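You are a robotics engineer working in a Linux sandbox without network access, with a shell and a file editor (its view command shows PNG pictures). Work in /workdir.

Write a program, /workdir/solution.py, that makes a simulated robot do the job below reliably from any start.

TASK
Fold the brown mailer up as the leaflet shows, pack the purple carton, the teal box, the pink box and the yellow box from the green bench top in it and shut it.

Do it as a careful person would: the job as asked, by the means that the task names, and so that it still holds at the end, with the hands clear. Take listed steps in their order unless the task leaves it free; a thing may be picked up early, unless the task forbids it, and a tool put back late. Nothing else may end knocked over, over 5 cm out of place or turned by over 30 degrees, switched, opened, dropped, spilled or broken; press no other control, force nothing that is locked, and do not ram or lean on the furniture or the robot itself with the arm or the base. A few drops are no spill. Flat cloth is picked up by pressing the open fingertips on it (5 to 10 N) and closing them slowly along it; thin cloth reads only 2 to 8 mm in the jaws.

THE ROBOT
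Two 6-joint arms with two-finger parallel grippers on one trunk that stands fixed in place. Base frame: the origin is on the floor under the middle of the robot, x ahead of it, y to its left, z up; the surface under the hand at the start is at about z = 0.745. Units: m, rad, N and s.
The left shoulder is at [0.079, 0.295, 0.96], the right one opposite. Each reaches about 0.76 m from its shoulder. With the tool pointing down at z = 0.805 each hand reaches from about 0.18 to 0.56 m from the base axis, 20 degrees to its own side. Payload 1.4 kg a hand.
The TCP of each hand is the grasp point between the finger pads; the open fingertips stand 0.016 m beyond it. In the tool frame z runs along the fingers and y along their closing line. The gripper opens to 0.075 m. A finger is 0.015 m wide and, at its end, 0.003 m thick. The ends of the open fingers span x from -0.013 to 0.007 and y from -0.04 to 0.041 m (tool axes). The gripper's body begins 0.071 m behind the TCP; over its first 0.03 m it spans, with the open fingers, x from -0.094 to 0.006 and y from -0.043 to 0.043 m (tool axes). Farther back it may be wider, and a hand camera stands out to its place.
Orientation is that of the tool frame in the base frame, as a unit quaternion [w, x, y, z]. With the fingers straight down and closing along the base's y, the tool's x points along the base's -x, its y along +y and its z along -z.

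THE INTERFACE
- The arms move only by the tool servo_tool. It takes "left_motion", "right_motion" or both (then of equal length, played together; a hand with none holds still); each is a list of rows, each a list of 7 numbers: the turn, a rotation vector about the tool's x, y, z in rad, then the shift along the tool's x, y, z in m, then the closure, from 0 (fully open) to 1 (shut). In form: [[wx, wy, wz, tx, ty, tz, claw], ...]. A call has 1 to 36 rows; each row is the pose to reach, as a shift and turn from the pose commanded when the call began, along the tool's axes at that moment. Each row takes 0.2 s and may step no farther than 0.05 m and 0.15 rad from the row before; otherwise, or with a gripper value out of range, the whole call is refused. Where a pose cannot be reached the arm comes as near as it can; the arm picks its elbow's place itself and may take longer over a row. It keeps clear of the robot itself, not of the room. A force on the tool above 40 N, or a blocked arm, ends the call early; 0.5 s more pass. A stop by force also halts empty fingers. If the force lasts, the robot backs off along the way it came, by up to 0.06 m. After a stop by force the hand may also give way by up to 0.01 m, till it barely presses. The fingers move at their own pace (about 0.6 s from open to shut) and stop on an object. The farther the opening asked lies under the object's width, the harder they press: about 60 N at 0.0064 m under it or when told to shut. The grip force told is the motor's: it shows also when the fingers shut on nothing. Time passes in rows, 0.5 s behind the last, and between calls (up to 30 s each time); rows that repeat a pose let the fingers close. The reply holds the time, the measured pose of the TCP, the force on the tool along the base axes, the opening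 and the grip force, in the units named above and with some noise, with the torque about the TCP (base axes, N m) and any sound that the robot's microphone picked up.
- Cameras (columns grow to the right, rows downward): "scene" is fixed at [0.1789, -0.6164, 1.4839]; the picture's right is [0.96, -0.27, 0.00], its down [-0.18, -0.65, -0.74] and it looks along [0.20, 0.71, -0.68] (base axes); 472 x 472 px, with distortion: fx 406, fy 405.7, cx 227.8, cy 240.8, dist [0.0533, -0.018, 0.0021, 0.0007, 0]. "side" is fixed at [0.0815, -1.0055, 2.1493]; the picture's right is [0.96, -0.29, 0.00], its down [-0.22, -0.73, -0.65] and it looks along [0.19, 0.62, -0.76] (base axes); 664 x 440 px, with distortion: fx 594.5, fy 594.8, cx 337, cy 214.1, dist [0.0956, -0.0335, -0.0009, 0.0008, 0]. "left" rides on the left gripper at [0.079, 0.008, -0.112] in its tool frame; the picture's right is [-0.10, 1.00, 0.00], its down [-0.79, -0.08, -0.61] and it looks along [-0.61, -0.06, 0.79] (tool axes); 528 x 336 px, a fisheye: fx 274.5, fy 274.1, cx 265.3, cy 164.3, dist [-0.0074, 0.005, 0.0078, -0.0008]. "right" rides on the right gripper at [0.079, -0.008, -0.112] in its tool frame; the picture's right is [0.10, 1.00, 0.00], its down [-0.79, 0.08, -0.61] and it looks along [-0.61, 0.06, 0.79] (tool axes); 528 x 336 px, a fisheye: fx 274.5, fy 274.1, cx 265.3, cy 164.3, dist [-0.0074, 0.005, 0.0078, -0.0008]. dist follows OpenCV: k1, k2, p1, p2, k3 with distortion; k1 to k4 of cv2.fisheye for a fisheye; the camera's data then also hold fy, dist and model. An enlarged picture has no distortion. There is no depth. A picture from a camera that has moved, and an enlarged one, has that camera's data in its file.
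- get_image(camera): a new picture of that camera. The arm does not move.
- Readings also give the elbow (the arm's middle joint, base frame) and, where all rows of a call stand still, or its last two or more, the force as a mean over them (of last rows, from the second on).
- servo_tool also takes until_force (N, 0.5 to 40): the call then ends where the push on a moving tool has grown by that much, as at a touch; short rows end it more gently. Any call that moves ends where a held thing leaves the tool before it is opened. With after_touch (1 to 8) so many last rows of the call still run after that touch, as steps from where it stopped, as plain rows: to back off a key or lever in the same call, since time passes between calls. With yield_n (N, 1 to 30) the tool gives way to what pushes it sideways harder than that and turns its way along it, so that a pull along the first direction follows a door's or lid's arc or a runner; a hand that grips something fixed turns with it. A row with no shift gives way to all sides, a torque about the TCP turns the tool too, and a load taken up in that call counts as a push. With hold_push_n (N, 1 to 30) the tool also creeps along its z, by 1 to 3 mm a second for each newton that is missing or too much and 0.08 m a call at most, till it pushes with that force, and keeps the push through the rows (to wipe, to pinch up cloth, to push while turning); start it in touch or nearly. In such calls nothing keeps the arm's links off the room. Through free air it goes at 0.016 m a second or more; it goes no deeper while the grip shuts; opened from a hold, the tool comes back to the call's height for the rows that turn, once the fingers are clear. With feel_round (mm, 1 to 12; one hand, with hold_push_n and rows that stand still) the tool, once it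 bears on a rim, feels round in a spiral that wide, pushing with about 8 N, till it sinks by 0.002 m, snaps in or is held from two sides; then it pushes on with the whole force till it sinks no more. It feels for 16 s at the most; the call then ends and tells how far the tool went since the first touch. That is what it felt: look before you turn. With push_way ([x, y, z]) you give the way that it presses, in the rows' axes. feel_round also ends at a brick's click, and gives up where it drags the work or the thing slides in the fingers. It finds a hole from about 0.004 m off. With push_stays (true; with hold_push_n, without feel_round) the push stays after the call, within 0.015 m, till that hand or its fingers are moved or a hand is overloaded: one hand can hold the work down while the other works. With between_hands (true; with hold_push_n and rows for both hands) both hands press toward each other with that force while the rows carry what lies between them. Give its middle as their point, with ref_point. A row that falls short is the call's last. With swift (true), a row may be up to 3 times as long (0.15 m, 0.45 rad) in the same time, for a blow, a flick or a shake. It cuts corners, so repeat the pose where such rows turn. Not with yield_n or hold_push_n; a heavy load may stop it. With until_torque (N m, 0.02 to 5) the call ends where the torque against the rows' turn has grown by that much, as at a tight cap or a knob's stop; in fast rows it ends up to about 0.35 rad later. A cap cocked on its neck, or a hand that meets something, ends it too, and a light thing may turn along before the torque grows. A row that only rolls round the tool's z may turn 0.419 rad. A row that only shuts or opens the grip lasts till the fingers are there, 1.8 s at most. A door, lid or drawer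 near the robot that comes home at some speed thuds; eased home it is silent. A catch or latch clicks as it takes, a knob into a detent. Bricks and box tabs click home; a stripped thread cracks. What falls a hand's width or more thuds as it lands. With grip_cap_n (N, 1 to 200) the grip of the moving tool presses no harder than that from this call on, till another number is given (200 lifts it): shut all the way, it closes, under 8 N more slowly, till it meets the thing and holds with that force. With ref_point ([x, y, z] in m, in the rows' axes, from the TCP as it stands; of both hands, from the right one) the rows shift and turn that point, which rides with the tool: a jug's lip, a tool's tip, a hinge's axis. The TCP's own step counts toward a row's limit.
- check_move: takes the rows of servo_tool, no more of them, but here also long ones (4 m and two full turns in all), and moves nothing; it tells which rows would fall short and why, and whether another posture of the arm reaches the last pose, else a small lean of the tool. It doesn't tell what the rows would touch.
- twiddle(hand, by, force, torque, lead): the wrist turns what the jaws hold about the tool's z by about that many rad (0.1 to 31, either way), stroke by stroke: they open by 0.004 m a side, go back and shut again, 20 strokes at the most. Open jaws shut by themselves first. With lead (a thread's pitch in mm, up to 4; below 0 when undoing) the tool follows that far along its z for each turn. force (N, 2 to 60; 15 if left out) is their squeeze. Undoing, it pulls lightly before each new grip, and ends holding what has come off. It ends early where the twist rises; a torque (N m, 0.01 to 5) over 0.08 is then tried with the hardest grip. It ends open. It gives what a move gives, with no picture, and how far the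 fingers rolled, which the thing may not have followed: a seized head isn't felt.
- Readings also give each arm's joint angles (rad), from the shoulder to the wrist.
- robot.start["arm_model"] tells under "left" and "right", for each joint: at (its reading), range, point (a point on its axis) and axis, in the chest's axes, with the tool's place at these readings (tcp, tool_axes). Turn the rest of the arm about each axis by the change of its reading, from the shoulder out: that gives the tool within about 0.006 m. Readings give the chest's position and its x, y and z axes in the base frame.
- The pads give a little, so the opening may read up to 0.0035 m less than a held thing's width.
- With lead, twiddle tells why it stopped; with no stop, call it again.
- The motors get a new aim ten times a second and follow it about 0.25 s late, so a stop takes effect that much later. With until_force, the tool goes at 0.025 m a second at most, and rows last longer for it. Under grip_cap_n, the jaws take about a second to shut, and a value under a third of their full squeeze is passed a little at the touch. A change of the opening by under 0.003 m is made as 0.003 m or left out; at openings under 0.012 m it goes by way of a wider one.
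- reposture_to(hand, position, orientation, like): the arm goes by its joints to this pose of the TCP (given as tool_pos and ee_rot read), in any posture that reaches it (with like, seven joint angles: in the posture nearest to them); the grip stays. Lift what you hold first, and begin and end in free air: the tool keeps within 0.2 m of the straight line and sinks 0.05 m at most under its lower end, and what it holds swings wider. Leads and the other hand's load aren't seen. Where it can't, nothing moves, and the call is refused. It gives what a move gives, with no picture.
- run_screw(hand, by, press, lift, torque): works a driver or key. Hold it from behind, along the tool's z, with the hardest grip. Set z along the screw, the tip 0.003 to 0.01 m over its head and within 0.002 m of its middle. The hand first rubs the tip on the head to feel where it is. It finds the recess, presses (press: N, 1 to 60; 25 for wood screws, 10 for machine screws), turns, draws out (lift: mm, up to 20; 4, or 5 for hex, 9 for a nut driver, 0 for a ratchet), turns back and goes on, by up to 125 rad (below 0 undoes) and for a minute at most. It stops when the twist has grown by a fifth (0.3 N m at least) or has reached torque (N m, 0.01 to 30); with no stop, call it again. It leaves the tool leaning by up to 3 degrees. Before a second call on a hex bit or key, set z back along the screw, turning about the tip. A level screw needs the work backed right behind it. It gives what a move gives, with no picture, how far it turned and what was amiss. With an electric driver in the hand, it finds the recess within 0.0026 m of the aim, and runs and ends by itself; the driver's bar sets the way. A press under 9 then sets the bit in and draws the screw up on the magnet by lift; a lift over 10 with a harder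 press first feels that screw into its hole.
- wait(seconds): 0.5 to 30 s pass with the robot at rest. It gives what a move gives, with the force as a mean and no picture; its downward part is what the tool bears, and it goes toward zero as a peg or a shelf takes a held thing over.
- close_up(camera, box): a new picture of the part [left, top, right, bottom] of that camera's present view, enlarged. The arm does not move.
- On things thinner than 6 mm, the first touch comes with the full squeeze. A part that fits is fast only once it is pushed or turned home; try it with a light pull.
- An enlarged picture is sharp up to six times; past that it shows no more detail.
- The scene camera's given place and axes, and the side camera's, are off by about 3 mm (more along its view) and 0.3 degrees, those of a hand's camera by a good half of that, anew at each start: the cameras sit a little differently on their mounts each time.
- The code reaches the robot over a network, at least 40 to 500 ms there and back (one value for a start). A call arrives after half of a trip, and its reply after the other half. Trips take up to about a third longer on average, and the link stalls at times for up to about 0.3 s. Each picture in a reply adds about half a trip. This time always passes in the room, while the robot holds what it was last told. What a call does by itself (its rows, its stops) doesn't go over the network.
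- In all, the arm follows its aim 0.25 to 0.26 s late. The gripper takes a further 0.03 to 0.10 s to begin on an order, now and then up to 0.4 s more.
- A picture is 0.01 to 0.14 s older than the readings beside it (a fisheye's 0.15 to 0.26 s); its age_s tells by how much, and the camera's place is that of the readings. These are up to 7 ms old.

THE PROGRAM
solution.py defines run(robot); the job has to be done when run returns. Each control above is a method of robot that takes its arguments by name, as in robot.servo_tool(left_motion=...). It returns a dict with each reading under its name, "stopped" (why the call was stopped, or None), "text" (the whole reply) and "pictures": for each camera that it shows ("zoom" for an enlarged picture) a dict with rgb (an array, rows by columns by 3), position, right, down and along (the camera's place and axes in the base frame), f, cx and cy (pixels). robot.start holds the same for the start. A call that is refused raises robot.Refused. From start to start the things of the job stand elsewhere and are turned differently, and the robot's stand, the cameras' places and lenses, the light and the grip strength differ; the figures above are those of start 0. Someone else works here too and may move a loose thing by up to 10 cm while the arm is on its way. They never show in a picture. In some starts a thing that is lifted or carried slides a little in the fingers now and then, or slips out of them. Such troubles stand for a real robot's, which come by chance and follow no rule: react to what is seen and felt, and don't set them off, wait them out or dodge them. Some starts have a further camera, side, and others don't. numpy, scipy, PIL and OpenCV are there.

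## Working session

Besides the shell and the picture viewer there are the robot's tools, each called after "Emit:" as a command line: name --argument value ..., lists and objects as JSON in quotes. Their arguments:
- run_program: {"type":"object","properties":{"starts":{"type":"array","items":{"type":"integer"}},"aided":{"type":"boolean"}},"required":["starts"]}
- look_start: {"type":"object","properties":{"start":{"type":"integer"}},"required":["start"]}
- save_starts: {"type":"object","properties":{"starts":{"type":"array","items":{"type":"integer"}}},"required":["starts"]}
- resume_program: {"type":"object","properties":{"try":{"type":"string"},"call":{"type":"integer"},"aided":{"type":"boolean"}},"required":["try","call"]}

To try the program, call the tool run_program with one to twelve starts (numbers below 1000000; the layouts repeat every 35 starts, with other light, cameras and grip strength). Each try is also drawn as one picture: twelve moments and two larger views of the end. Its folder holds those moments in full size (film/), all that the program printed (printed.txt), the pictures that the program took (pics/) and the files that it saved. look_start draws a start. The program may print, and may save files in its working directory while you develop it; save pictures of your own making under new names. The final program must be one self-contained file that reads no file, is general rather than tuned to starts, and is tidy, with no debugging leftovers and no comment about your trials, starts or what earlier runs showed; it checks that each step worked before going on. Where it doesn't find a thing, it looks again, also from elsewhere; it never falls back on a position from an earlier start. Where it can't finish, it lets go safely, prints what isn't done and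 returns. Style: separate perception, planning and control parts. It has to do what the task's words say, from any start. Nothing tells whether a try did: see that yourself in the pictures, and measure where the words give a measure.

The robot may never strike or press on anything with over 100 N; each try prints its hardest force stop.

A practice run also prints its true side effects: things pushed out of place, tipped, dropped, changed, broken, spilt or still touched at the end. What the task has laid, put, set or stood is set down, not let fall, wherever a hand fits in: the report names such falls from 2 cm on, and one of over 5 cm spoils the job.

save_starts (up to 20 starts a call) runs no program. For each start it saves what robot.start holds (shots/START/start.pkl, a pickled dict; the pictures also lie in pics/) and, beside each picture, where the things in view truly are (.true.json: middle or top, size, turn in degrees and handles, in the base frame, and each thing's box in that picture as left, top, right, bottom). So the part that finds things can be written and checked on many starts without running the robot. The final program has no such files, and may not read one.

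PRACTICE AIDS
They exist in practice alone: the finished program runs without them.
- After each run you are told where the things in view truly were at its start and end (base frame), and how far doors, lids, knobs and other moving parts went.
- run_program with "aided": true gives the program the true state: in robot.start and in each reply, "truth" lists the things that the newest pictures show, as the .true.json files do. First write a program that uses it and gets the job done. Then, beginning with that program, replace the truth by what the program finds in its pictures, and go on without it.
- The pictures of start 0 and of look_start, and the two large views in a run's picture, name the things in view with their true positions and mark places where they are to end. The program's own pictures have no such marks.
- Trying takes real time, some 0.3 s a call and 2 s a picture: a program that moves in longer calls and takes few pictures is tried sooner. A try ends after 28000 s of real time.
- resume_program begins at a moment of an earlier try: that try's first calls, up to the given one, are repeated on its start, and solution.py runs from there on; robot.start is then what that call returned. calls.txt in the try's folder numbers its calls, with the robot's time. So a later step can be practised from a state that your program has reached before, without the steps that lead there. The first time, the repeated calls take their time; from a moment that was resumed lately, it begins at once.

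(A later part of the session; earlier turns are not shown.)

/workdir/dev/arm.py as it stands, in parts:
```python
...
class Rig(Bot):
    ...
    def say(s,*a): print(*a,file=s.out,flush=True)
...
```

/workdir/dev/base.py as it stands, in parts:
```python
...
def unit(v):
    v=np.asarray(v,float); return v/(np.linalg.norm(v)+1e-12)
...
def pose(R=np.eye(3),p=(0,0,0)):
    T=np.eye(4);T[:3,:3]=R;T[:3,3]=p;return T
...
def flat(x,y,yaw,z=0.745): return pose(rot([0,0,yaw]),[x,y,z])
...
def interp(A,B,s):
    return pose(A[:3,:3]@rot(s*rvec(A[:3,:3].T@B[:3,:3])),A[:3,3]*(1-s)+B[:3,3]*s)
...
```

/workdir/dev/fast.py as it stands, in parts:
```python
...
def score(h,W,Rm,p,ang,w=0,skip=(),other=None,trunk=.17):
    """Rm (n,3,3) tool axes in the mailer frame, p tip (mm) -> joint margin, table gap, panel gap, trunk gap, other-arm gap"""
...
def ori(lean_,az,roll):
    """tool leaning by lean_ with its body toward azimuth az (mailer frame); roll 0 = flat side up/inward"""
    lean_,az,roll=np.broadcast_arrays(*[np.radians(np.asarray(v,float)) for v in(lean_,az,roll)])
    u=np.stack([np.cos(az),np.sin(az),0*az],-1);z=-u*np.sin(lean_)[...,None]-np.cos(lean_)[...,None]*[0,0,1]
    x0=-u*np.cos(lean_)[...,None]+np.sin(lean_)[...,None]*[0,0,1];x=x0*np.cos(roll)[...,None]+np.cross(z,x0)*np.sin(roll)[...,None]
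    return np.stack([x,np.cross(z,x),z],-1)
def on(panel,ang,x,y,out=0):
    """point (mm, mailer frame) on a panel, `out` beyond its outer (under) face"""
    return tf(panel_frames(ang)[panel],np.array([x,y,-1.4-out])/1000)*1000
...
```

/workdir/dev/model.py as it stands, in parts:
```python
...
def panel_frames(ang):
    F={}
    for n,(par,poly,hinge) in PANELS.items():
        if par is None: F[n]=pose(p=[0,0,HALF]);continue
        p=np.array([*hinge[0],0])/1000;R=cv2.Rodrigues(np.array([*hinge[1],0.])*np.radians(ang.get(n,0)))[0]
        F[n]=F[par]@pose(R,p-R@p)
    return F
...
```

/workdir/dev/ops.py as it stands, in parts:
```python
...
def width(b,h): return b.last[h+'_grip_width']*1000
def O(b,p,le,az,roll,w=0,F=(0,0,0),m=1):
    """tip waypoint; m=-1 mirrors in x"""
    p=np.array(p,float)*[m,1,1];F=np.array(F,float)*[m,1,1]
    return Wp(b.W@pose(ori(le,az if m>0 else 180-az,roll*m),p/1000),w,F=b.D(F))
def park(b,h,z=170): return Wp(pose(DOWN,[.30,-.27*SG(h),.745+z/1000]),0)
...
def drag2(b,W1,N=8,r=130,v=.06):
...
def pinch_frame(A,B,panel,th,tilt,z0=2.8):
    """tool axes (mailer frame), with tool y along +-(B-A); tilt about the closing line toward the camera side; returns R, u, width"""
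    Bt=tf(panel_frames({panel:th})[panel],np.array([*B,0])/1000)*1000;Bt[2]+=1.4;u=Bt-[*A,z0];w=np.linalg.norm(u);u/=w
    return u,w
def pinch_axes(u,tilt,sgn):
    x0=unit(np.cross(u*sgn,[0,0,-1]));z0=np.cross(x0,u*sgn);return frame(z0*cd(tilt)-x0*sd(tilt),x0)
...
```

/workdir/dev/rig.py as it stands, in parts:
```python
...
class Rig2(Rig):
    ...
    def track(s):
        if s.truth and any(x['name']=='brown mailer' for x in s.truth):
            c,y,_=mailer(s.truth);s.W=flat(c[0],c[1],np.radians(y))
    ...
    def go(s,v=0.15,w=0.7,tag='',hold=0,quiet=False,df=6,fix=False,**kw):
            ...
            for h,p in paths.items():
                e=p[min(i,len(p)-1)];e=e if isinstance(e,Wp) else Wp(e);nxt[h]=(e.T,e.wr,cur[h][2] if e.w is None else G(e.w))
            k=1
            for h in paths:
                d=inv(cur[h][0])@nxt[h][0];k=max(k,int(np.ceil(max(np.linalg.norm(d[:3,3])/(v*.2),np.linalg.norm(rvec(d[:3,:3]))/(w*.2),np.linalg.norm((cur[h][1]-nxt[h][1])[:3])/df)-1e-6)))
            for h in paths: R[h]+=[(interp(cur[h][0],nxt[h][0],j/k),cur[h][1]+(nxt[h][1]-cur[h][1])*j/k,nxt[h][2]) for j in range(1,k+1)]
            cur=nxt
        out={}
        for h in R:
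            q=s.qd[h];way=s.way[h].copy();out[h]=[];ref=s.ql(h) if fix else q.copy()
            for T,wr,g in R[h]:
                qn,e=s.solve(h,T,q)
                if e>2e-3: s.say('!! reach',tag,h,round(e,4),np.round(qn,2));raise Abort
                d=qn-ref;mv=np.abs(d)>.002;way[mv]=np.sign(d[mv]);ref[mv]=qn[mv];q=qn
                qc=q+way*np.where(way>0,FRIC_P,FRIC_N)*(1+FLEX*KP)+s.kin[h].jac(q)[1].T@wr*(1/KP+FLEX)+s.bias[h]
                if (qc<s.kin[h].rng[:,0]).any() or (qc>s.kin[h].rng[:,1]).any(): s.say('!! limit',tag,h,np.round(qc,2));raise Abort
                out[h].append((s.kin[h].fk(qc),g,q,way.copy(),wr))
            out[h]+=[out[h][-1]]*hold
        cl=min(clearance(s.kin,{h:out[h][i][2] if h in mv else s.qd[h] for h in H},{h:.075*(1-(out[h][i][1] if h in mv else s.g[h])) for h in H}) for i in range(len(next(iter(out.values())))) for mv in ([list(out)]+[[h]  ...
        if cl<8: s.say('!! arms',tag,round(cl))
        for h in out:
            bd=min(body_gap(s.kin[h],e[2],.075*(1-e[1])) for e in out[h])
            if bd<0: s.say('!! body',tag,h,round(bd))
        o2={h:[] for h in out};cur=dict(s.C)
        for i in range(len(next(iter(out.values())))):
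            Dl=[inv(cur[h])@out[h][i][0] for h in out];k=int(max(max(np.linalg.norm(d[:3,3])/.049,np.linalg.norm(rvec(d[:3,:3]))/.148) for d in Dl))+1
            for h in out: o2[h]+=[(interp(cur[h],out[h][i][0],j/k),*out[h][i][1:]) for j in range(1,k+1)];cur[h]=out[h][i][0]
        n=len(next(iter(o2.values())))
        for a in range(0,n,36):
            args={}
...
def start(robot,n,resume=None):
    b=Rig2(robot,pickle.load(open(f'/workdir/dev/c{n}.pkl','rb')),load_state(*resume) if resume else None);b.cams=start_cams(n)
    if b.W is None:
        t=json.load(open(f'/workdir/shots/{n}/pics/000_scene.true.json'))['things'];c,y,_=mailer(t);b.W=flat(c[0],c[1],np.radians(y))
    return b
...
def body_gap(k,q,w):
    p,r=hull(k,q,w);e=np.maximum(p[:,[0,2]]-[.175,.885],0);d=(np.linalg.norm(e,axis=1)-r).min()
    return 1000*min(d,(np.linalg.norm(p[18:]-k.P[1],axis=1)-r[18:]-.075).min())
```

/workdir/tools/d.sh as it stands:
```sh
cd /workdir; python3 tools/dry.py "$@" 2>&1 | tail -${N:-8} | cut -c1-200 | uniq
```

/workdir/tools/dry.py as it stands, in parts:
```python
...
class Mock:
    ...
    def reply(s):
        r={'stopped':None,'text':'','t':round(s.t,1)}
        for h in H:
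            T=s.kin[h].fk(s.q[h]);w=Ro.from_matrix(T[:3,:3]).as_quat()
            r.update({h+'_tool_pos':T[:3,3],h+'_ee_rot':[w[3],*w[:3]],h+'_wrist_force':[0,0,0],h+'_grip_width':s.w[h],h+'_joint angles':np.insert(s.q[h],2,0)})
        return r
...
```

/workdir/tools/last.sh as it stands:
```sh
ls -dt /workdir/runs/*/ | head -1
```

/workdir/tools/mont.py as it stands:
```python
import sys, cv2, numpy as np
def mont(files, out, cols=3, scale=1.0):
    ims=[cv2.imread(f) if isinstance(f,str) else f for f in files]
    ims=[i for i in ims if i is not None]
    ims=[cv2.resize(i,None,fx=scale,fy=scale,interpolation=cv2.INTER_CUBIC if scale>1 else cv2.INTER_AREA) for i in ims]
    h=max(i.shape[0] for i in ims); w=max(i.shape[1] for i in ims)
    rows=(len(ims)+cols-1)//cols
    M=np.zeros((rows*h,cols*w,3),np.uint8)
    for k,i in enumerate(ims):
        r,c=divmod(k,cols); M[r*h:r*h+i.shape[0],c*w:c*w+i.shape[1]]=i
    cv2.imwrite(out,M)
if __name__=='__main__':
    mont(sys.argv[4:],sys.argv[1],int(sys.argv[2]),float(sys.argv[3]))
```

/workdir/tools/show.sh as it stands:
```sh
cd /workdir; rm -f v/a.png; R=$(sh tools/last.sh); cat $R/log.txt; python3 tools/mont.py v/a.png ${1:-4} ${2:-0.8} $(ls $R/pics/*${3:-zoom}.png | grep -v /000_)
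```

View /workdir/v/a.png

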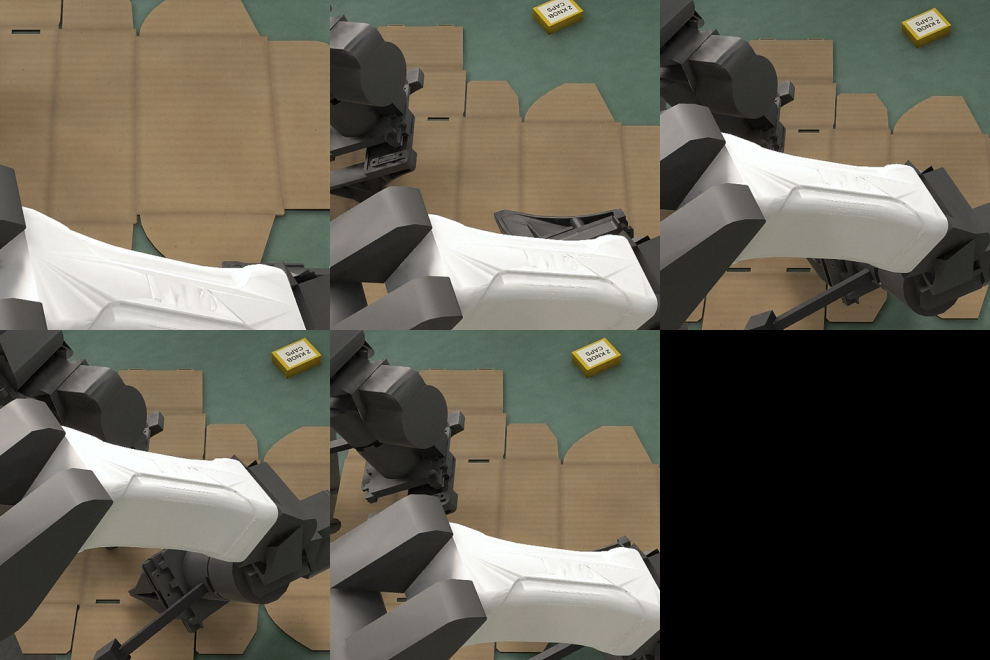

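```bash
cd /workdir; cat >> dev/ops.py <<'E'
def popup(b,h,A,B,panel,tilt,sgn,top=42,N=12,cap=6,bump=7,under=6,key=None,No=2):
    """hinge pinch: inner pad planted at A on the parent, outer pad on the flap's edge at B"""
    L=pinch_frame(A,B,panel,0,0)[1];w0=min(75,L+14);xo=6*np.clip(tilt/8,-1,1)
    def F(th,N,w,z=0,grip=None,No=0):
        u=pinch_frame(A,B,panel,max(th,0),0)[0]
        if th<=0: u=unit([u[0],u[1],-2.8/w0])
        R=pinch_axes(u,tilt,sgn);T=b.W@pose(R,(np.array([*A,2.8+z])+u*w/2-R[:,0]*xo)/1000);s=np.sign(R[:,1]@u)
        p=Wp(T,w if grip is None else grip,F=(0,0,-N),at=(xo,-s*w/2,0));p.wr+=Wp(T,F=(0,0,-No),at=(xo,s*w/2,0)).wr;return p
    go=lambda p,**k:b.go(**{h:p},**k)
    go([F(0,0,w0,20),F(0,0,w0,14)],quiet=True);go(F(0,0,w0,6),v=.05,hold=1,quiet=True);go(F(0,0,w0,5),fix=True,hold=1,quiet=True)
    go([F(0,n,w0,-3,No=no) for n,no in((0,0),(2,0),(4,2),(N+No-bump,bump),(N+No-bump,bump),(N,No))],v=.02,hold=1,quiet=True)
    go(F(0,N,L+3,-3,grip=L-under,No=No),hold=6,grip_cap_n=cap,quiet=True);w=width(b,h);a0=b.ang().get(key);g0=b.last[h+'_grip_force']
    go([F(t,N+2,w,-3,grip=w-under,No=-1) for t in np.linspace(6,top,max(2,int(top/8)))],w=.3,hold=1,quiet=True);a1=b.ang().get(key);w1=width(b,h);g1=b.last[h+'_grip_force']
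    go([F(t,N+2,w,-3,grip=w-under) for t in np.linspace(top,.6*top,3)],w=.15,quiet=True)
    go([F(.6*top,N,w+1,grip=75),F(.6*top,2,75),F(.6*top,0,75,10),F(.4*top,0,75,25)],w=.4,v=.08,quiet=True);b.track()
    b.say(f'#{b.n} pop {panel} tilt {tilt} N {N} cap {cap} bump {bump} L {L:.1f} w {w:.1f} {w1:.1f} g {g0} {g1} ang {a0} {a1} {b.ang().get(key)}')
E
cat > solution.py <<'E'
import sys; sys.path.insert(0,'/workdir/dev')
from ops import *
RESUME=('036_start24',10)
@guarded
def run(robot):
    b=start(robot,24,RESUME);b.W=flat(.397,.026,np.radians(-103))
    b.go(left=park(b,'left'),quiet=True)
    D=((80,180),(130,220.6));S=((81,197),(146,197))
    for AB,tilt,kw in[(D,25,{}),(D,25,dict(cap=10,N=14)),(S,25,{}),(S,25,dict(cap=10,N=14)),(D,12,{}),(S,12,{}),(D,25,dict(No=4)),(D,25,dict(bump=2))]:
        popup(b,'right',*AB,'wingR',tilt,-1,top=13,key='Rlid_wing',**kw)
E
sh tools/d.sh 24
```

```text
         ~^^^^^^^
  File "/workdir/solution.py", line 10, in run
    popup(b,'right',*AB,'wingR',tilt,-1,top=13,key='Rlid_wing',**kw)
    ~~~~~^^^^^^^^^^^^^^^^^^^^^^^^^^^^^^^^^^^^^^^^^^^^^^^^^^^^^^^^^^^
  File "/workdir/dev/ops.py", line 79, in popup
    go(F(0,N,L+3,-3,grip=L-under,No=No),hold=6,grip_cap_n=cap,quiet=True);w=width(b,h);a0=b.ang().get(key);g0=b.last[h+'_grip_force']
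                                                                                                              ~~~~~~^^^^^^^^^^^^^^^^^
KeyError: 'right_grip_force'
```

```bash
cd /workdir; sed -i "s/h+'_wrist_force':\[0,0,0\],/h+'_wrist_force':[0,0,0],h+'_grip_force':0,/" tools/dry.py; N=3 sh tools/d.sh 24
```

```text
#75 pop wingR tilt 25 N 12 cap 6 bump 2 L 64.4 w 58.4 52.4 g 0 0 ang None None None
```

Emit:
resume_program --try "036_start24" --call 10 --aided true

```text
start 24: the program ran to its end; ended at 162 s after 65 calls; force stops 0; side effects: post valve on the floor; picture: runs/039_start24/film.png
truly, at the start (base frame, m): brown mailer middle [0.458, -0.006, 0.746], turned -87.0 degrees; purple carton middle [0.341, -0.218, 0.759], turned -82.0 degrees; brown mailer inside top [0.462, -0.006, 0.748], turned -87.0 degrees; teal box middle [0.63, -0.205, 0.753], turned -29.0 degrees; pink box middle [0.526, 0.39, 0.753], turned -1.0 degrees; yellow box middle [0.625, 0.235, 0.753], turned 108.0 degrees; brown mailer right front ear middle [0.373, -0.132, 0.746], turned to -0.0 degrees (shut 90.0, open 0.0); brown mailer front wall middle [0.366, -0.011, 0.746], turned to 0.0 degrees (shut 90.0, open 0.0); brown mailer right outer wall middle [0.465, -0.139, 0.746], turned to -0.0 degrees (shut 90.0, open 0.0); brown mailer right wall top middle [0.467, -0.176, 0.746], turned to 0.0 degrees (shut 90.0, open 0.0); brown mailer left front ear middle [0.36, 0.11, 0.746], turned to -0.0 degrees (shut 90.0, open 0.0); brown mailer right inner wall middle [0.469, -0.213, 0.746], turned to 0.0 degrees (shut 90.0, open 0.0); brown mailer left outer wall middle [0.451, 0.126, 0.746], turned to -0.0 degrees (shut 90.0, open 0.0); brown mailer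 right back ear middle [0.556, -0.123, 0.746], turned to 0.0 degrees (shut 90.0, open 0.0); brown mailer back wall middle [0.551, -0.001, 0.746], turned to -0.0 degrees (shut 90.0, open 0.0); brown mailer left inner wall middle [0.447, 0.2, 0.746], turned to 0.0 degrees (shut 90.0, open 0.0)
truly, at the end (base frame, m): brown mailer middle [0.396, 0.015, 0.747], turned -106.0 degrees; brown mailer inside top [0.399, 0.014, 0.748], turned -106.0 degrees; teal box middle [0.63, -0.205, 0.753], turned -29.0 degrees; pink box middle [0.526, 0.39, 0.753], turned -1.0 degrees; yellow box middle [0.625, 0.235, 0.753], turned 108.0 degrees; brown mailer right lid wing middle [0.542, -0.144, 0.748], turned to 3.7 degrees (shut 90.0, open 0.0); brown mailer right back ear middle [0.45, -0.127, 0.747], turned to 0.2 degrees (shut 90.0, open 0.0); brown mailer lid middle [0.573, -0.036, 0.746], turned to 0.0 degrees (shut 90.0, open 0.0); brown mailer tuck flap middle [0.657, -0.06, 0.747], turned to 0.3 degrees (shut 90.0, open 0.0); brown mailer back wall middle [0.485, -0.011, 0.747], turned to -0.0 degrees (shut 90.0, open 0.0); brown mailer right outer wall middle [0.359, -0.112, 0.747], turned to 0.0 degrees (shut 90.0, open 0.0); brown mailer right wall top middle [0.349, -0.148, 0.747], turned to 0.4 degrees (shut 90.0, open 0.0); brown mailer left lid wing middle [0.604, 0.072, 0.747], turned to 0.1 degrees (shut 90.0, open 0.0); brown mailer right inner wall middle [0.339, -0.184, 0.747], turned to 0.3 degrees (shut 90.0, open 0.0); brown mailer left front ear middle [0.341, 0.157, 0.747], turned to 0.0 degrees (shut 90.0, open 0.0); brown mailer left inner wall middle [0.452, 0.214, 0.747], turned to -0.0 degrees (shut 90.0, open 0.0)
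truly, parts that move: brown mailer right front ear turns from 90 (shut) to 0 (open) degrees: -0 at the start, -0 to -0 on the way, 0 at the end; brown mailer front wall turns from 90 (shut) to 0 (open) degrees: 0 at the start, 0 to 0.1 on the way, 0.1 at the end; brown mailer right outer wall turns from 90 (shut) to 0 (open) degrees: -0 at the start, -0 to 0.1 on the way, 0 at the end; brown mailer right wall top turns from 90 (shut) to 0 (open) degrees: 0 at the start, 0 to 0.4 on the way, 0.4 at the end; brown mailer left front ear turns from 90 (shut) to 0 (open) degrees: -0 at the start, -0 to -0 on the way, 0 at the end; brown mailer right inner wall turns from 90 (shut) to 0 (open) degrees: 0 at the start, 0 to 0.3 on the way, 0.3 at the end; brown mailer left outer wall turns from 90 (shut) to 0 (open) degrees: -0 at the start, -0 to -0 on the way, -0 at the end; brown mailer right back ear turns from 90 (shut) to 0 (open) degrees: 0 at the start, 0 to 0.2 on the way, 0.2 at the end
```

```bash
cd /workdir; cat $(sh tools/last.sh)/log.txt | cut -c1-230
```

```text
#19 pop wingR tilt 25 N 12 cap 6 bump 7 L 64.4 w 63.4 57.9 g 6.6 0.1 ang 0.4 0.5 0.5
#27 pop wingR tilt 25 N 14 cap 10 bump 7 L 64.4 w 61.8 56.8 g 11.5 0.0 ang 0.5 0.8 0.8
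#35 pop wingR tilt 25 N 12 cap 6 bump 7 L 65.0 w 61.8 61.6 g 7.9 5.6 ang 1.1 15.7 1.8
#43 pop wingR tilt 25 N 14 cap 10 bump 7 L 65.0 w 62.3 61.8 g 9.5 6.9 ang 2.1 16.6 3.0
#51 pop wingR tilt 12 N 12 cap 6 bump 7 L 64.4 w 67.5 67.1 g 7.3 4.5 ang 2.9 16.3 3.4
#59 pop wingR tilt 12 N 12 cap 6 bump 7 L 65.0 w 59.6 57.0 g 2.2 8.1 ang 3.4 16.6 3.7
#67 pop wingR tilt 25 N 12 cap 6 bump 7 L 64.4 w 70.2 64.9 g 3.6 0.0 ang 3.7 3.9 3.9
#75 pop wingR tilt 25 N 12 cap 6 bump 2 L 64.4 w 69.1 62.5 g 3.7 0.0 ang 3.9 3.7 3.7
```

```bash
cd /workdir; cat >> dev/ops.py <<'E'
def chk(h,W,p,R,ang,w=0,other=None,skip=()):
    m,tab,gap,tr,og,q,X,rad=score(h,W,R[None],p,ang,w,other=other,skip=skip)
    return f"m{m[0]:.2f} q3 {q[0,2]:.1f} tb{tab[0]:.0f} gp{gap[0]:.0f} tr{tr[0]:.0f} ot{og[0]:.0f}",(X[0],rad)
E
cat > /tmp/a.py <<'E'
import sys; sys.path.insert(0,'/workdir/dev')
from ops import *
for c in [(.41,.04,-70)]:
    W=flat(c[0],c[1],np.radians(c[2]));print(c)
    for t in(0,10,18):
        print('pinch',t,*[chk('left',W,np.array([-55,-55,3])+u*36,pinch_axes(u,t,1),{},70)[0] for u in(np.array([0,-1.,0]),np.array([0,-cd(35),sd(35)]))],pinch_axes(np.array([0,-1.,0]),t,1)[:,0].round(1))
    for p,le,az,ro in[((-20,30,3),20,170,90),((-20,30,3),20,150,90),((-20,30,3),25,180,180),((-20,30,3),25,150,180)]:
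        s,o=chk('left',W,p,ori(le,az,ro),dict(front=142));print('hold',p,le,az,ro,s)
        for th,le2,az2 in[(17,42,-75),(90,30,-70),(142,25,-60)]:
            print('   push',th,chk('right',W,on('front',dict(front=th),40,-117,3),ori(le2,az2,90),dict(front=th),other=o)[0])
    s,o=chk('right',W,(0,-62,5),ori(8,0,180),dict(front=88,back=142,lid=-50),75);print('straddle',s,ori(8,0,180)[:,0])
    for pan,ang,x,y,le,az in [('wingL',dict(back=3),-135,195,50,0),('wingL',dict(back=30,wingL=12),-115,185,66,10),('lid',dict(back=55),-80,145,74,22),('back',dict(back=65),-78,118,70,25),('back',dict(back=100),-78,116,52,30),('back',dict(back=142,lid=-50),-78,116,42,40)]:
        p=on(pan,ang,x,y,3);p[2]=max(p[2],8);print('   back',ang,chk('left',W,p,ori(le,180-az,90),ang,other=o)[0])
E
python3 /tmp/a.py
```

```text
(0.41, 0.04, -70)
pinch 0 m-0.57 q3 2.2 tb25 gp999 tr49 ot999 m-0.21 q3 1.7 tb20 gp999 tr110 ot999 [1. 0. 0.]
pinch 10 m-0.63 q3 2.0 tb24 gp999 tr55 ot999 m-0.21 q3 1.5 tb19 gp999 tr116 ot999 [ 1.   0.  -0.2]
pinch 18 m-0.67 q3 1.8 tb22 gp999 tr60 ot999 m-0.22 q3 1.3 tb18 gp999 tr118 ot999 [ 1.   0.  -0.3]
hold (-20, 30, 3) 20 170 90 m1.01 q3 1.6 tb23 gp28 tr145 ot999
   push 17 m0.45 q3 2.6 tb29 gp13 tr-20 ot75
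   push 90 m0.66 q3 2.2 tb77 gp18 tr55 ot25
   push 142 m0.41 q3 2.0 tb59 gp26 tr105 ot-3
hold (-20, 30, 3) 20 150 90 m0.79 q3 1.4 tb23 gp30 tr160 ot999
   push 17 m0.45 q3 2.6 tb29 gp13 tr-20 ot106
   push 90 m0.66 q3 2.2 tb77 gp18 tr55 ot55
   push 142 m0.41 q3 2.0 tb59 gp26 tr105 ot26
hold (-20, 30, 3) 25 180 180 m1.23 q3 1.8 tb21 gp17 tr195 ot999
   push 17 m0.45 q3 2.6 tb29 gp13 tr-20 ot97
   push 90 m0.66 q3 2.2 tb77 gp18 tr55 ot32
   push 142 m0.41 q3 2.0 tb59 gp26 tr105 ot-11
hold (-20, 30, 3) 25 150 180 m0.82 q3 1.6 tb21 gp22 tr204 ot999
   push 17 m0.45 q3 2.6 tb29 gp13 tr-20 ot88
   push 90 m0.66 q3 2.2 tb77 gp18 tr55 ot31
   push 142 m0.41 q3 2.0 tb59 gp26 tr105 ot-9
straddle m0.80 q3 1.5 tb26 gp1 tr97 ot999 [ 0.9903  0.     -0.1392]
   back {'back': 3} m0.68 q3 1.3 tb21 gp16 tr194 ot150
   back {'back': 30, 'wingL': 12} m0.38 q3 1.1 tb55 gp-1 tr192 ot152
   back {'back': 55} m0.26 q3 1.0 tb45 gp2 tr179 ot94
   back {'back': 65} m0.33 q3 1.1 tb36 gp-1 tr186 ot74
   back {'back': 100} m0.61 q3 1.4 tb71 gp16 tr172 ot40
   back {'back': 142, 'lid': -50} m0.62 q3 1.5 tb55 gp19 tr154 ot18
```

```bash
cd /workdir; cat >> dev/ops.py <<'E'
def press(b,h,p,o,N,w=0,zs=(90,25),tag='hold'):
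    """plant the fingertip at p (x,y) with orientation o=(lean,az,roll)"""
    b.go(**{h:[O(b,(*p,z),*o,w) for z in zs]},quiet=True)
    b.go(**{h:[O(b,(*p,z),*o,w,F=(0,0,-n)) for z,n in((8,0),(1,0),(1,3),(1,N))]},v=.04,hold=1,tag=tag)
def lift(b,h,p,o,w=0,z=100,tag='up'):
    b.go(**{h:[O(b,(*p,zz),*o,w,F=(0,0,-n)) for zz,n in((2,2),(15,0),(z,0))]},v=.12,tag=tag);b.track()
def K(b,pan,ang,x,y,o,f,out=3,m=1,w=0,zmin=7):
    p=on(pan,ang,x,y,out);p[2]=max(p[2],zmin);return O(b,p,*o,w,F=f*panel_frames(ang)[pan][:3,2],m=m)
E
cat > solution.py <<'E'
import sys; sys.path.insert(0,'/workdir/dev')
from ops import *
RESUME=('026_start24',1)
@guarded
def run(robot):
    b=start(robot,24,RESUME);W1=flat(.415,.04,np.radians(-70))
    for _ in range(2): drag2(b,interp(b.W,W1,1.2))
    b.go(right=park(b,'right'),quiet=True)
    popup(b,'left',(-55,-54),(-55,-127),'front',10,-1,top=34,key='front',N=14,cap=10)
    P,o=(-25,32),(20,150,90);press(b,'left',P,o,18)
    def A(t,f,r=58): return K(b,'front',dict(front=t),50,-59-r,(30-max(0,t-90)/10,-60,90),f)
    b.go(right=[O(b,(50,-140,z),30,-60,90) for z in(90,30)],quiet=True);b.go(right=O(b,(50,-138,8),30,-60,90),v=.05,hold=1,tag='pre')
    b.go(right=[O(b,(50,-119,8),30,-60,90),A(25,.5),A(45,1.5),A(65,2),A(90,2.7)],v=.04,hold=1,tag='90')
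    b.go(right=[A(110,3.2),A(128,3.7),A(143,4.2)],v=.04,hold=3,tag='143');b.see((0,0,30),150)
    b.go(right=[A(128,3),A(110,1.7),A(90,.3),A(72,0)],v=.03,hold=1,tag='back')
    b.go(right=[O(b,(70,-110,120),20,-60,90),park(b,'right')],quiet=True);lift(b,'left',P,o);b.see((0,0,30),200)
E
sh tools/d.sh 24
```

```text
!! body  right -14
!! body pre right -14
!! body 90 right -11
#28 up l(-25 32 100) e(0 -0 0) r(0 -0 -0) F(-0.0 0.0 0.1) R(0 0 0) w0.0 
```

```bash
cd /workdir; python3 - <<'E'
s=open('dev/rig.py').read()
s=s.replace("out[h].append((s.kin[h].fk(qc),g,q,way.copy(),wr))","out[h].append((s.kin[h].fk(qc),g,q,way.copy(),wr));QC[h].append(qc)")
s=s.replace("        out={}\n        for h in R:\n            q=s.qd[h];way","        out={};QC={h:[] for h in R}\n        for h in R:\n            q=s.qd[h];way")
s=s.replace("bd=min(body_gap(s.kin[h],e[2],.075*(1-e[1])) for e in out[h])","bd=min(body_gap(s.kin[h],q,.075*(1-e[1])) for e,q in zip(out[h],QC[h]))\n            far=max(np.linalg.norm((e[0]-s.kin[h].fk(e[2]))[:3,3]) for e in out[h])\n            if far>.12: s.say('!! offset',tag,h,round(far*1000))")
open('dev/rig.py','w').write(s)
E
sed -i 's/30,-60,90/24,-50,90/g; s/(30-max(0,t-90)\/10,-60,90)/(24,-50,90)/' solution.py; sh tools/d.sh 24
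```

```text
!! body  right -14
!! body pre right -14
!! body 90 right -3
#28 up l(-25 32 100) e(0 -0 0) r(0 -0 -0) F(-0.0 0.0 0.1) R(0 0 0) w0.0 
```

```bash
cd /workdir; sed -i 's/24,-50,90/25,-85,90/g; s/flat(.415,.04,/flat(.43,.04,/' solution.py; sh tools/d.sh 24
```

```text
#28 up l(-25 32 100) e(0 -0 0) r(-0 0 0) F(-0.0 0.0 0.1) R(0 0 0) w0.0 
```

Emit:
resume_program --try "026_start24" --call 1 --aided true

```text
start 24: the program ran to its end; ended at 68 s after 23 calls; force stops 1, the hardest at 40 N; side effects: post box is still touched; picture: runs/040_start24/film.png
truly, at the start (base frame, m): brown mailer middle [0.458, -0.006, 0.746], turned -87.0 degrees; purple carton middle [0.341, -0.218, 0.759], turned -82.0 degrees; brown mailer inside top [0.462, -0.006, 0.748], turned -87.0 degrees; teal box middle [0.63, -0.205, 0.753], turned -29.0 degrees; pink box middle [0.526, 0.39, 0.753], turned -1.0 degrees; yellow box middle [0.625, 0.235, 0.753], turned 108.0 degrees; brown mailer right front ear middle [0.373, -0.132, 0.746], turned to -0.0 degrees (shut 90.0, open 0.0); brown mailer front wall middle [0.366, -0.011, 0.746], turned to 0.0 degrees (shut 90.0, open 0.0); brown mailer right outer wall middle [0.465, -0.139, 0.746], turned to -0.0 degrees (shut 90.0, open 0.0); brown mailer right wall top middle [0.467, -0.176, 0.746], turned to 0.0 degrees (shut 90.0, open 0.0); brown mailer left front ear middle [0.36, 0.11, 0.746], turned to -0.0 degrees (shut 90.0, open 0.0); brown mailer right inner wall middle [0.469, -0.213, 0.746], turned to 0.0 degrees (shut 90.0, open 0.0); brown mailer left outer wall middle [0.451, 0.126, 0.746], turned to -0.0 degrees (shut 90.0, open 0.0); brown mailer right back ear middle [0.556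, -0.123, 0.746], turned to 0.0 degrees (shut 90.0, open 0.0); brown mailer back wall middle [0.551, -0.001, 0.746], turned to -0.0 degrees (shut 90.0, open 0.0); brown mailer left inner wall middle [0.447, 0.2, 0.746], turned to 0.0 degrees (shut 90.0, open 0.0)
truly, at the end (base frame, m): brown mailer middle [0.464, 0.047, 0.746], turned -59.0 degrees; purple carton middle [0.341, -0.218, 0.759], turned -82.0 degrees; brown mailer inside top [0.468, 0.049, 0.748], turned -59.0 degrees; teal box middle [0.63, -0.205, 0.753], turned -29.0 degrees; pink box middle [0.526, 0.39, 0.753], turned -1.0 degrees; yellow box middle [0.623, 0.273, 0.753], turned 64.0 degrees; brown mailer front wall middle [0.386, 0.0, 0.755], turned to 15.4 degrees (shut 90.0, open 0.0); brown mailer back wall middle [0.544, 0.094, 0.747], turned to 0.0 degrees (shut 90.0, open 0.0); brown mailer right front ear middle [0.448, -0.104, 0.755], turned to 0.0 degrees (shut 90.0, open 0.0); brown mailer left outer wall middle [0.397, 0.161, 0.747], turned to 0.7 degrees (shut 90.0, open 0.0); brown mailer left back ear middle [0.481, 0.198, 0.747], turned to 0.3 degrees (shut 90.0, open 0.0); brown mailer left wall top middle [0.378, 0.193, 0.747], turned to -0.1 degrees (shut 90.0, open 0.0); brown mailer left front ear middle [0.325, 0.105, 0.755], turned to 0.1 degrees (shut 90.0, open 0.0); brown mailer right outer wall middle [0.532, -0.067, 0.747], turned to 0.2 degrees (shut 90.0, open 0.0); brown mailer lid middle [0.623, 0.141, 0.747], turned to -0.1 degrees (shut 90.0, open 0.0); brown mailer right back ear middle [0.605, -0.011, 0.747], turned to 0.1 degrees (shut 90.0, open 0.0)
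truly, parts that move: brown mailer right front ear turns from 90 (shut) to 0 (open) degrees: -0 at the start, -0 to 0.1 on the way, 0 at the end; brown mailer front wall turns from 90 (shut) to 0 (open) degrees: 0 at the start, 0 to 45.4 on the way, 15.4 at the end; brown mailer right outer wall turns from 90 (shut) to 0 (open) degrees: -0 at the start, -0 to 0.7 on the way, 0.2 at the end; brown mailer right wall top turns from 90 (shut) to 0 (open) degrees: 0 at the start, 0 to 0.3 on the way, 0.3 at the end; brown mailer left front ear turns from 90 (shut) to 0 (open) degrees: -0 at the start, -0 to 0.2 on the way, 0.1 at the end; brown mailer right inner wall turns from 90 (shut) to 0 (open) degrees: 0 at the start, 0 to 0 on the way, -0 at the end; brown mailer left outer wall turns from 90 (shut) to 0 (open) degrees: -0 at the start, -0 to 0.7 on the way, 0.7 at the end; brown mailer right back ear turns from 90 (shut) to 0 (open) degrees: 0 at the start, 0 to 0.1 on the way, 0.1 at the end
```

```bash
cd /workdir; sh tools/show.sh 3 0.8 2>&1 | cut -c1-260
```

```text
#3 plant2 l(-127 -2 4) e(3 -2 3) r(-0 -0 -1) F(-0.3 0.4 -9.1) R(-1 -0 11) w0.0 r(129 1 1) e(-1 1 0) r(1 -0 1) F(0.3 -0.6 -7.4) R(-3 4 14) w0.0 | [0.458, -0.006, 0.746] -87.0 0 
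#4 drag2 l(-128 -3 4) e(2 -3 3) r(-0 -1 -0) F(-3.5 -2.1 -8.1) R(6 3 7) w0.0 r(137 -10 2) e(7 -10 1) r(-2 -2 -1) F(-4.3 3.3 -10.2) R(5 -8 10) w0.0 | [0.43, 0.038, 0.746] -73.0 0 
#5 up l(-124 3 62) e(6 3 2) r(0 -1 0) F(-0.8 0.0 -0.5) R(1 -0 -3) w0.0 r(132 1 57) e(2 1 -3) r(0 -2 -0) F(-0.6 -0.6 0.9) R(1 0 -3) w0.0 | [0.43, 0.038, 0.747] -73.0 0 
#7 plant2 l(-127 -4 4) e(3 -4 3) r(-1 -1 0) F(-0.3 0.8 -9.9) R(1 -0 16) w0.0 r(135 3 1) e(5 3 -0) r(1 -1 -1) F(-0.7 -0.6 -7.9) R(-2 5 15) w0.0 | [0.43, 0.038, 0.746] -73.0 0 
#8 drag2 l(-123 1 4) e(7 1 3) r(-0 -2 0) F(-1.8 -3.3 -9.4) R(4 8 6) w0.0 r(138 -9 1) e(8 -9 0) r(-2 -2 -1) F(-2.0 4.8 -9.5) R(1 -11 11) w0.0 
#9 up l(-124 2 64) e(6 2 4) r(-0 -1 0) F(-0.4 0.5 -2.1) R(-1 0 -4) w0.0 r(137 1 59) e(7 1 -1) r(0 -1 -1) F(-1.1 -0.7 1.0) R(-0 -0 -3) w0.0 | [0.43, 0.038, 0.747] -73.0 0 
#18 pop front tilt 10 N 14 cap 10 bump 7 L 73.0 w 68.6 62.5 g 14.1 0.1 ang 0.1 8.1 8.1
#20 hold l(-23 31 3) e(2 -1 2) r(-1 -1 1) F(-0.5 -0.3 -20.2) R(1 3 22) w0.0 | [0.432, 0.038, 0.746] -73.0 0 front=8.2
#22 pre r(52 -138 9) e(2 0 1) r(0 -1 0) F(-0.3 0.0 -0.4) R(-1 0 4) w0.0 
#23 90 r(64 -98 46) e(14 -35 -14) r(-8 -3 -0) F(-0.7 9.0 -1.3) R(5 -15 2) w0.0 | [0.439, 0.038, 0.746] -70.0 0 front=45.4 Router=0.7
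#24 143 r(79 -79 7) e(-0 0 0) r(0 0 0) F(0.5 -2.6 3.9) R(-3 3 -2) w0.0 | [0.464, 0.047, 0.746] -59.0 0 front=15.4 Louter=0.7
stopped in row 10 (left hand): the force on the tool passed its limit at 40 N (the readings are from after the stop); the commanded pose is now the measured one
ls: cannot access '/workdir/runs/040_start24//pics/*zoom.png': No such file or directory
Traceback (most recent call last):
  File "/workdir/tools/mont.py", line 13, in <module>
    mont(sys.argv[4:],sys.argv[1],int(sys.argv[2]),float(sys.argv[3]))
    ~~~~^^^^^^^^^^^^^^^^^^^^^^^^^^^^^^^^^^^^^^^^^^^^^^^^^^^^^^^^^^^^^^
  File "/workdir/tools/mont.py", line 6, in mont
    h=max(i.shape[0] for i in ims); w=max(i.shape[1] for i in ims)
ValueError: max() iterable argument is empty
```

View /workdir/v/a.png

```text
The path /workdir/v/a.png does not exist. Please provide a valid path.
```

```bash
cd /workdir; ls runs/040_start24/film; python3 -c "
import cv2,glob,numpy as np
f=sorted(glob.glob('runs/040_start24/film/*'))[-4:];im=[cv2.imread(x) for x in f];print(im[0].shape)
h,w=im[0].shape[:2]
cv2.imwrite('v/a.png',np.hstack([cv2.resize(i[int(h*.25):int(h*.8),int(w*.05):int(w*.65)],None,fx=1.7,fy=1.7,interpolation=cv2.INTER_CUBIC) for i in im]))"
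```

```text
00_0s.png
01_6s.png
02_11s.png
03_18s.png
04_26s.png
05_31s.png
06_39s.png
07_46s.png
08_52s.png
09_59s.png
10_65s.png
11_68s.png
(400, 640, 3)
```

View /workdir/v/a.png

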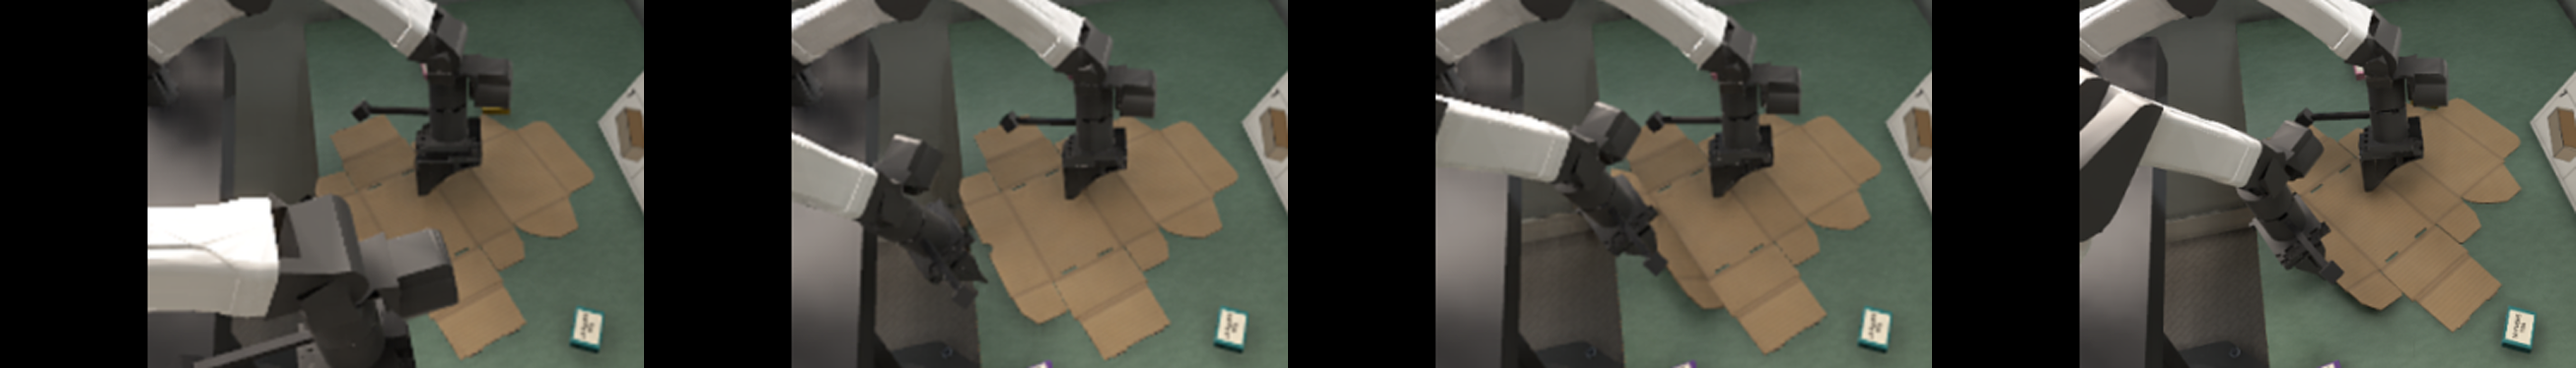

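```bash
cd /workdir; cp solution.py /tmp/front1.py; cat > solution.py <<'E'
import sys; sys.path.insert(0,'/workdir/dev')
from ops import *
RESUME=('040_start24',22)
@guarded
def run(robot):
    b=start(robot,24,RESUME)
    def A(t,f,r=58): return K(b,'front',dict(front=t),50,-59-r,(25,-85,90),f)
    for p in [O(b,(50,-119,8),25,-85,90),A(25,.5),A(45,1.5),A(65,2),A(90,2.7)]:
        b.go(right=p,v=.04,hold=1,quiet=True);b.log('',H);b.see((50,-100,30),60)
    b.pic('right');b.pic('left')
E
sh tools/d.sh 24 | tail -1
```

```text
(no output)
```

Emit:
resume_program --try "040_start24" --call 22 --aided true

```text
start 24: the program ran to its end; ended at 75 s after 12 calls; force stops 0; side effects: post box is still touched; post box front is still touched; picture: runs/041_start24/film.png
truly, at the start (base frame, m): brown mailer middle [0.458, -0.006, 0.746], turned -87.0 degrees; purple carton middle [0.341, -0.218, 0.759], turned -82.0 degrees; brown mailer inside top [0.462, -0.006, 0.748], turned -87.0 degrees; teal box middle [0.63, -0.205, 0.753], turned -29.0 degrees; pink box middle [0.526, 0.39, 0.753], turned -1.0 degrees; yellow box middle [0.625, 0.235, 0.753], turned 108.0 degrees; brown mailer right front ear middle [0.373, -0.132, 0.746], turned to -0.0 degrees (shut 90.0, open 0.0); brown mailer front wall middle [0.366, -0.011, 0.746], turned to 0.0 degrees (shut 90.0, open 0.0); brown mailer right outer wall middle [0.465, -0.139, 0.746], turned to -0.0 degrees (shut 90.0, open 0.0); brown mailer right wall top middle [0.467, -0.176, 0.746], turned to 0.0 degrees (shut 90.0, open 0.0); brown mailer left front ear middle [0.36, 0.11, 0.746], turned to -0.0 degrees (shut 90.0, open 0.0); brown mailer right inner wall middle [0.469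, -0.213, 0.746], turned to 0.0 degrees (shut 90.0, open 0.0); brown mailer left outer wall middle [0.451, 0.126, 0.746], turned to -0.0 degrees (shut 90.0, open 0.0); brown mailer right back ear middle [0.556, -0.123, 0.746], turned to 0.0 degrees (shut 90.0, open 0.0); brown mailer back wall middle [0.551, -0.001, 0.746], turned to -0.0 degrees (shut 90.0, open 0.0); brown mailer left inner wall middle [0.447, 0.2, 0.746], turned to 0.0 degrees (shut 90.0, open 0.0)
truly, at the end (base frame, m): brown mailer middle [0.435, 0.038, 0.746], turned -72.0 degrees; purple carton middle [0.341, -0.218, 0.759], turned -82.0 degrees; brown mailer inside top [0.439, 0.039, 0.748], turned -72.0 degrees; teal box middle [0.63, -0.205, 0.753], turned -29.0 degrees; pink box middle [0.526, 0.39, 0.753], turned -1.0 degrees; yellow box middle [0.621, 0.256, 0.753], turned 75.0 degrees; brown mailer front wall middle [0.368, 0.015, 0.778], turned to 68.8 degrees (shut 90.0, open 0.0); brown mailer back wall middle [0.524, 0.068, 0.746], turned to 0.0 degrees (shut 90.0, open 0.0); brown mailer right front ear middle [0.407, -0.099, 0.777], turned to 0.0 degrees (shut 90.0, open 0.0); brown mailer left outer wall middle [0.393, 0.164, 0.746], turned to 0.0 degrees (shut 90.0, open 0.0); brown mailer left back ear middle [0.484, 0.182, 0.747], turned to 0.1 degrees (shut 90.0, open 0.0); brown mailer left front ear middle [0.33, 0.131, 0.777], turned to 0.1 degrees (shut 90.0, open 0.0); brown mailer right outer wall middle [0.477, -0.088, 0.747], turned to 0.3 degrees (shut 90.0, open 0.0); brown mailer left wall top middle [0.382, 0.199, 0.747], turned to 0.3 degrees (shut 90.0, open 0.0); brown mailer lid middle [0.61, 0.097, 0.747], turned to 0.0 degrees (shut 90.0, open 0.0);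 brown mailer right back ear middle [0.561, -0.048, 0.747], turned to 0.1 degrees (shut 90.0, open 0.0)
truly, parts that move: brown mailer right front ear turns from 90 (shut) to 0 (open) degrees: -0 at the start, -0 to 0.1 on the way, 0 at the end; brown mailer front wall turns from 90 (shut) to 0 (open) degrees: 0 at the start, 0 to 68.8 on the way, 68.8 at the end; brown mailer right outer wall turns from 90 (shut) to 0 (open) degrees: -0 at the start, -0 to 0.3 on the way, 0.3 at the end; brown mailer right wall top turns from 90 (shut) to 0 (open) degrees: 0 at the start, 0 to 0.3 on the way, 0.3 at the end; brown mailer left front ear turns from 90 (shut) to 0 (open) degrees: -0 at the start, -0 to 0.2 on the way, 0.1 at the end; brown mailer right inner wall turns from 90 (shut) to 0 (open) degrees: 0 at the start, 0 to 0 on the way, -0 at the end; brown mailer left outer wall turns from 90 (shut) to 0 (open) degrees: -0 at the start, -0 to 0.1 on the way, 0 at the end; brown mailer right back ear turns from 90 (shut) to 0 (open) degrees: 0 at the start, 0 to 0.1 on the way, 0.1 at the end
```

```bash
cd /workdir; sh tools/show.sh 4 0.8 '' 2>&1 | cut -c1-260; R=$(sh tools/last.sh); python3 tools/mont.py v/a.png 4 0.8 $(ls $R/pics/*.png | tail -7)
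```

```text
#23  l(-23 31 3) e(2 -1 2) r(-1 -1 1) F(-0.4 -0.4 -20.7) R(-0 -1 21) w0.0 r(51 -127 4) e(1 -8 -4) r(-2 -0 1) F(0.3 -0.0 2.6) R(3 -6 3) w0.0 | [0.432, 0.038, 0.746] -73.0 0 front=8.1
#25  l(-23 31 3) e(2 -1 2) r(-1 -1 1) F(-0.4 -0.4 -20.7) R(-0 -1 21) w0.0 r(53 -123 16) e(3 -10 -5) r(-2 -0 1) F(0.2 0.2 3.3) R(0 -3 -6) w0.0 | [0.432, 0.038, 0.746] -73.0 0 front=18.0
#27  l(-23 31 4) e(2 -1 3) r(-1 -1 1) F(-0.4 -0.4 -20.8) R(-0 -1 21) w0.0 r(54 -118 29) e(4 -15 -10) r(-4 -0 1) F(0.4 1.7 4.3) R(0 -4 -7) w0.0 | [0.432, 0.038, 0.746] -73.0 0 front=30.0
#29  l(-22 31 4) e(3 -1 3) r(-1 -1 1) F(-0.5 -0.4 -20.8) R(0 -1 22) w0.0 r(57 -110 40) e(7 -23 -13) r(-5 -1 0) F(0.1 4.8 2.5) R(-0 -6 -6) w0.0 | [0.432, 0.038, 0.746] -73.0 0 front=41.1
#31  l(-22 33 4) e(3 1 3) r(-1 -2 1) F(-0.5 -0.5 -20.8) R(-1 0 21) w0.0 r(58 -82 56) e(8 -19 -3) r(-4 -1 0) F(-0.7 6.7 -0.5) R(3 -11 5) w0.0 | [0.435, 0.038, 0.746] -72.0 0 front=66.8
```

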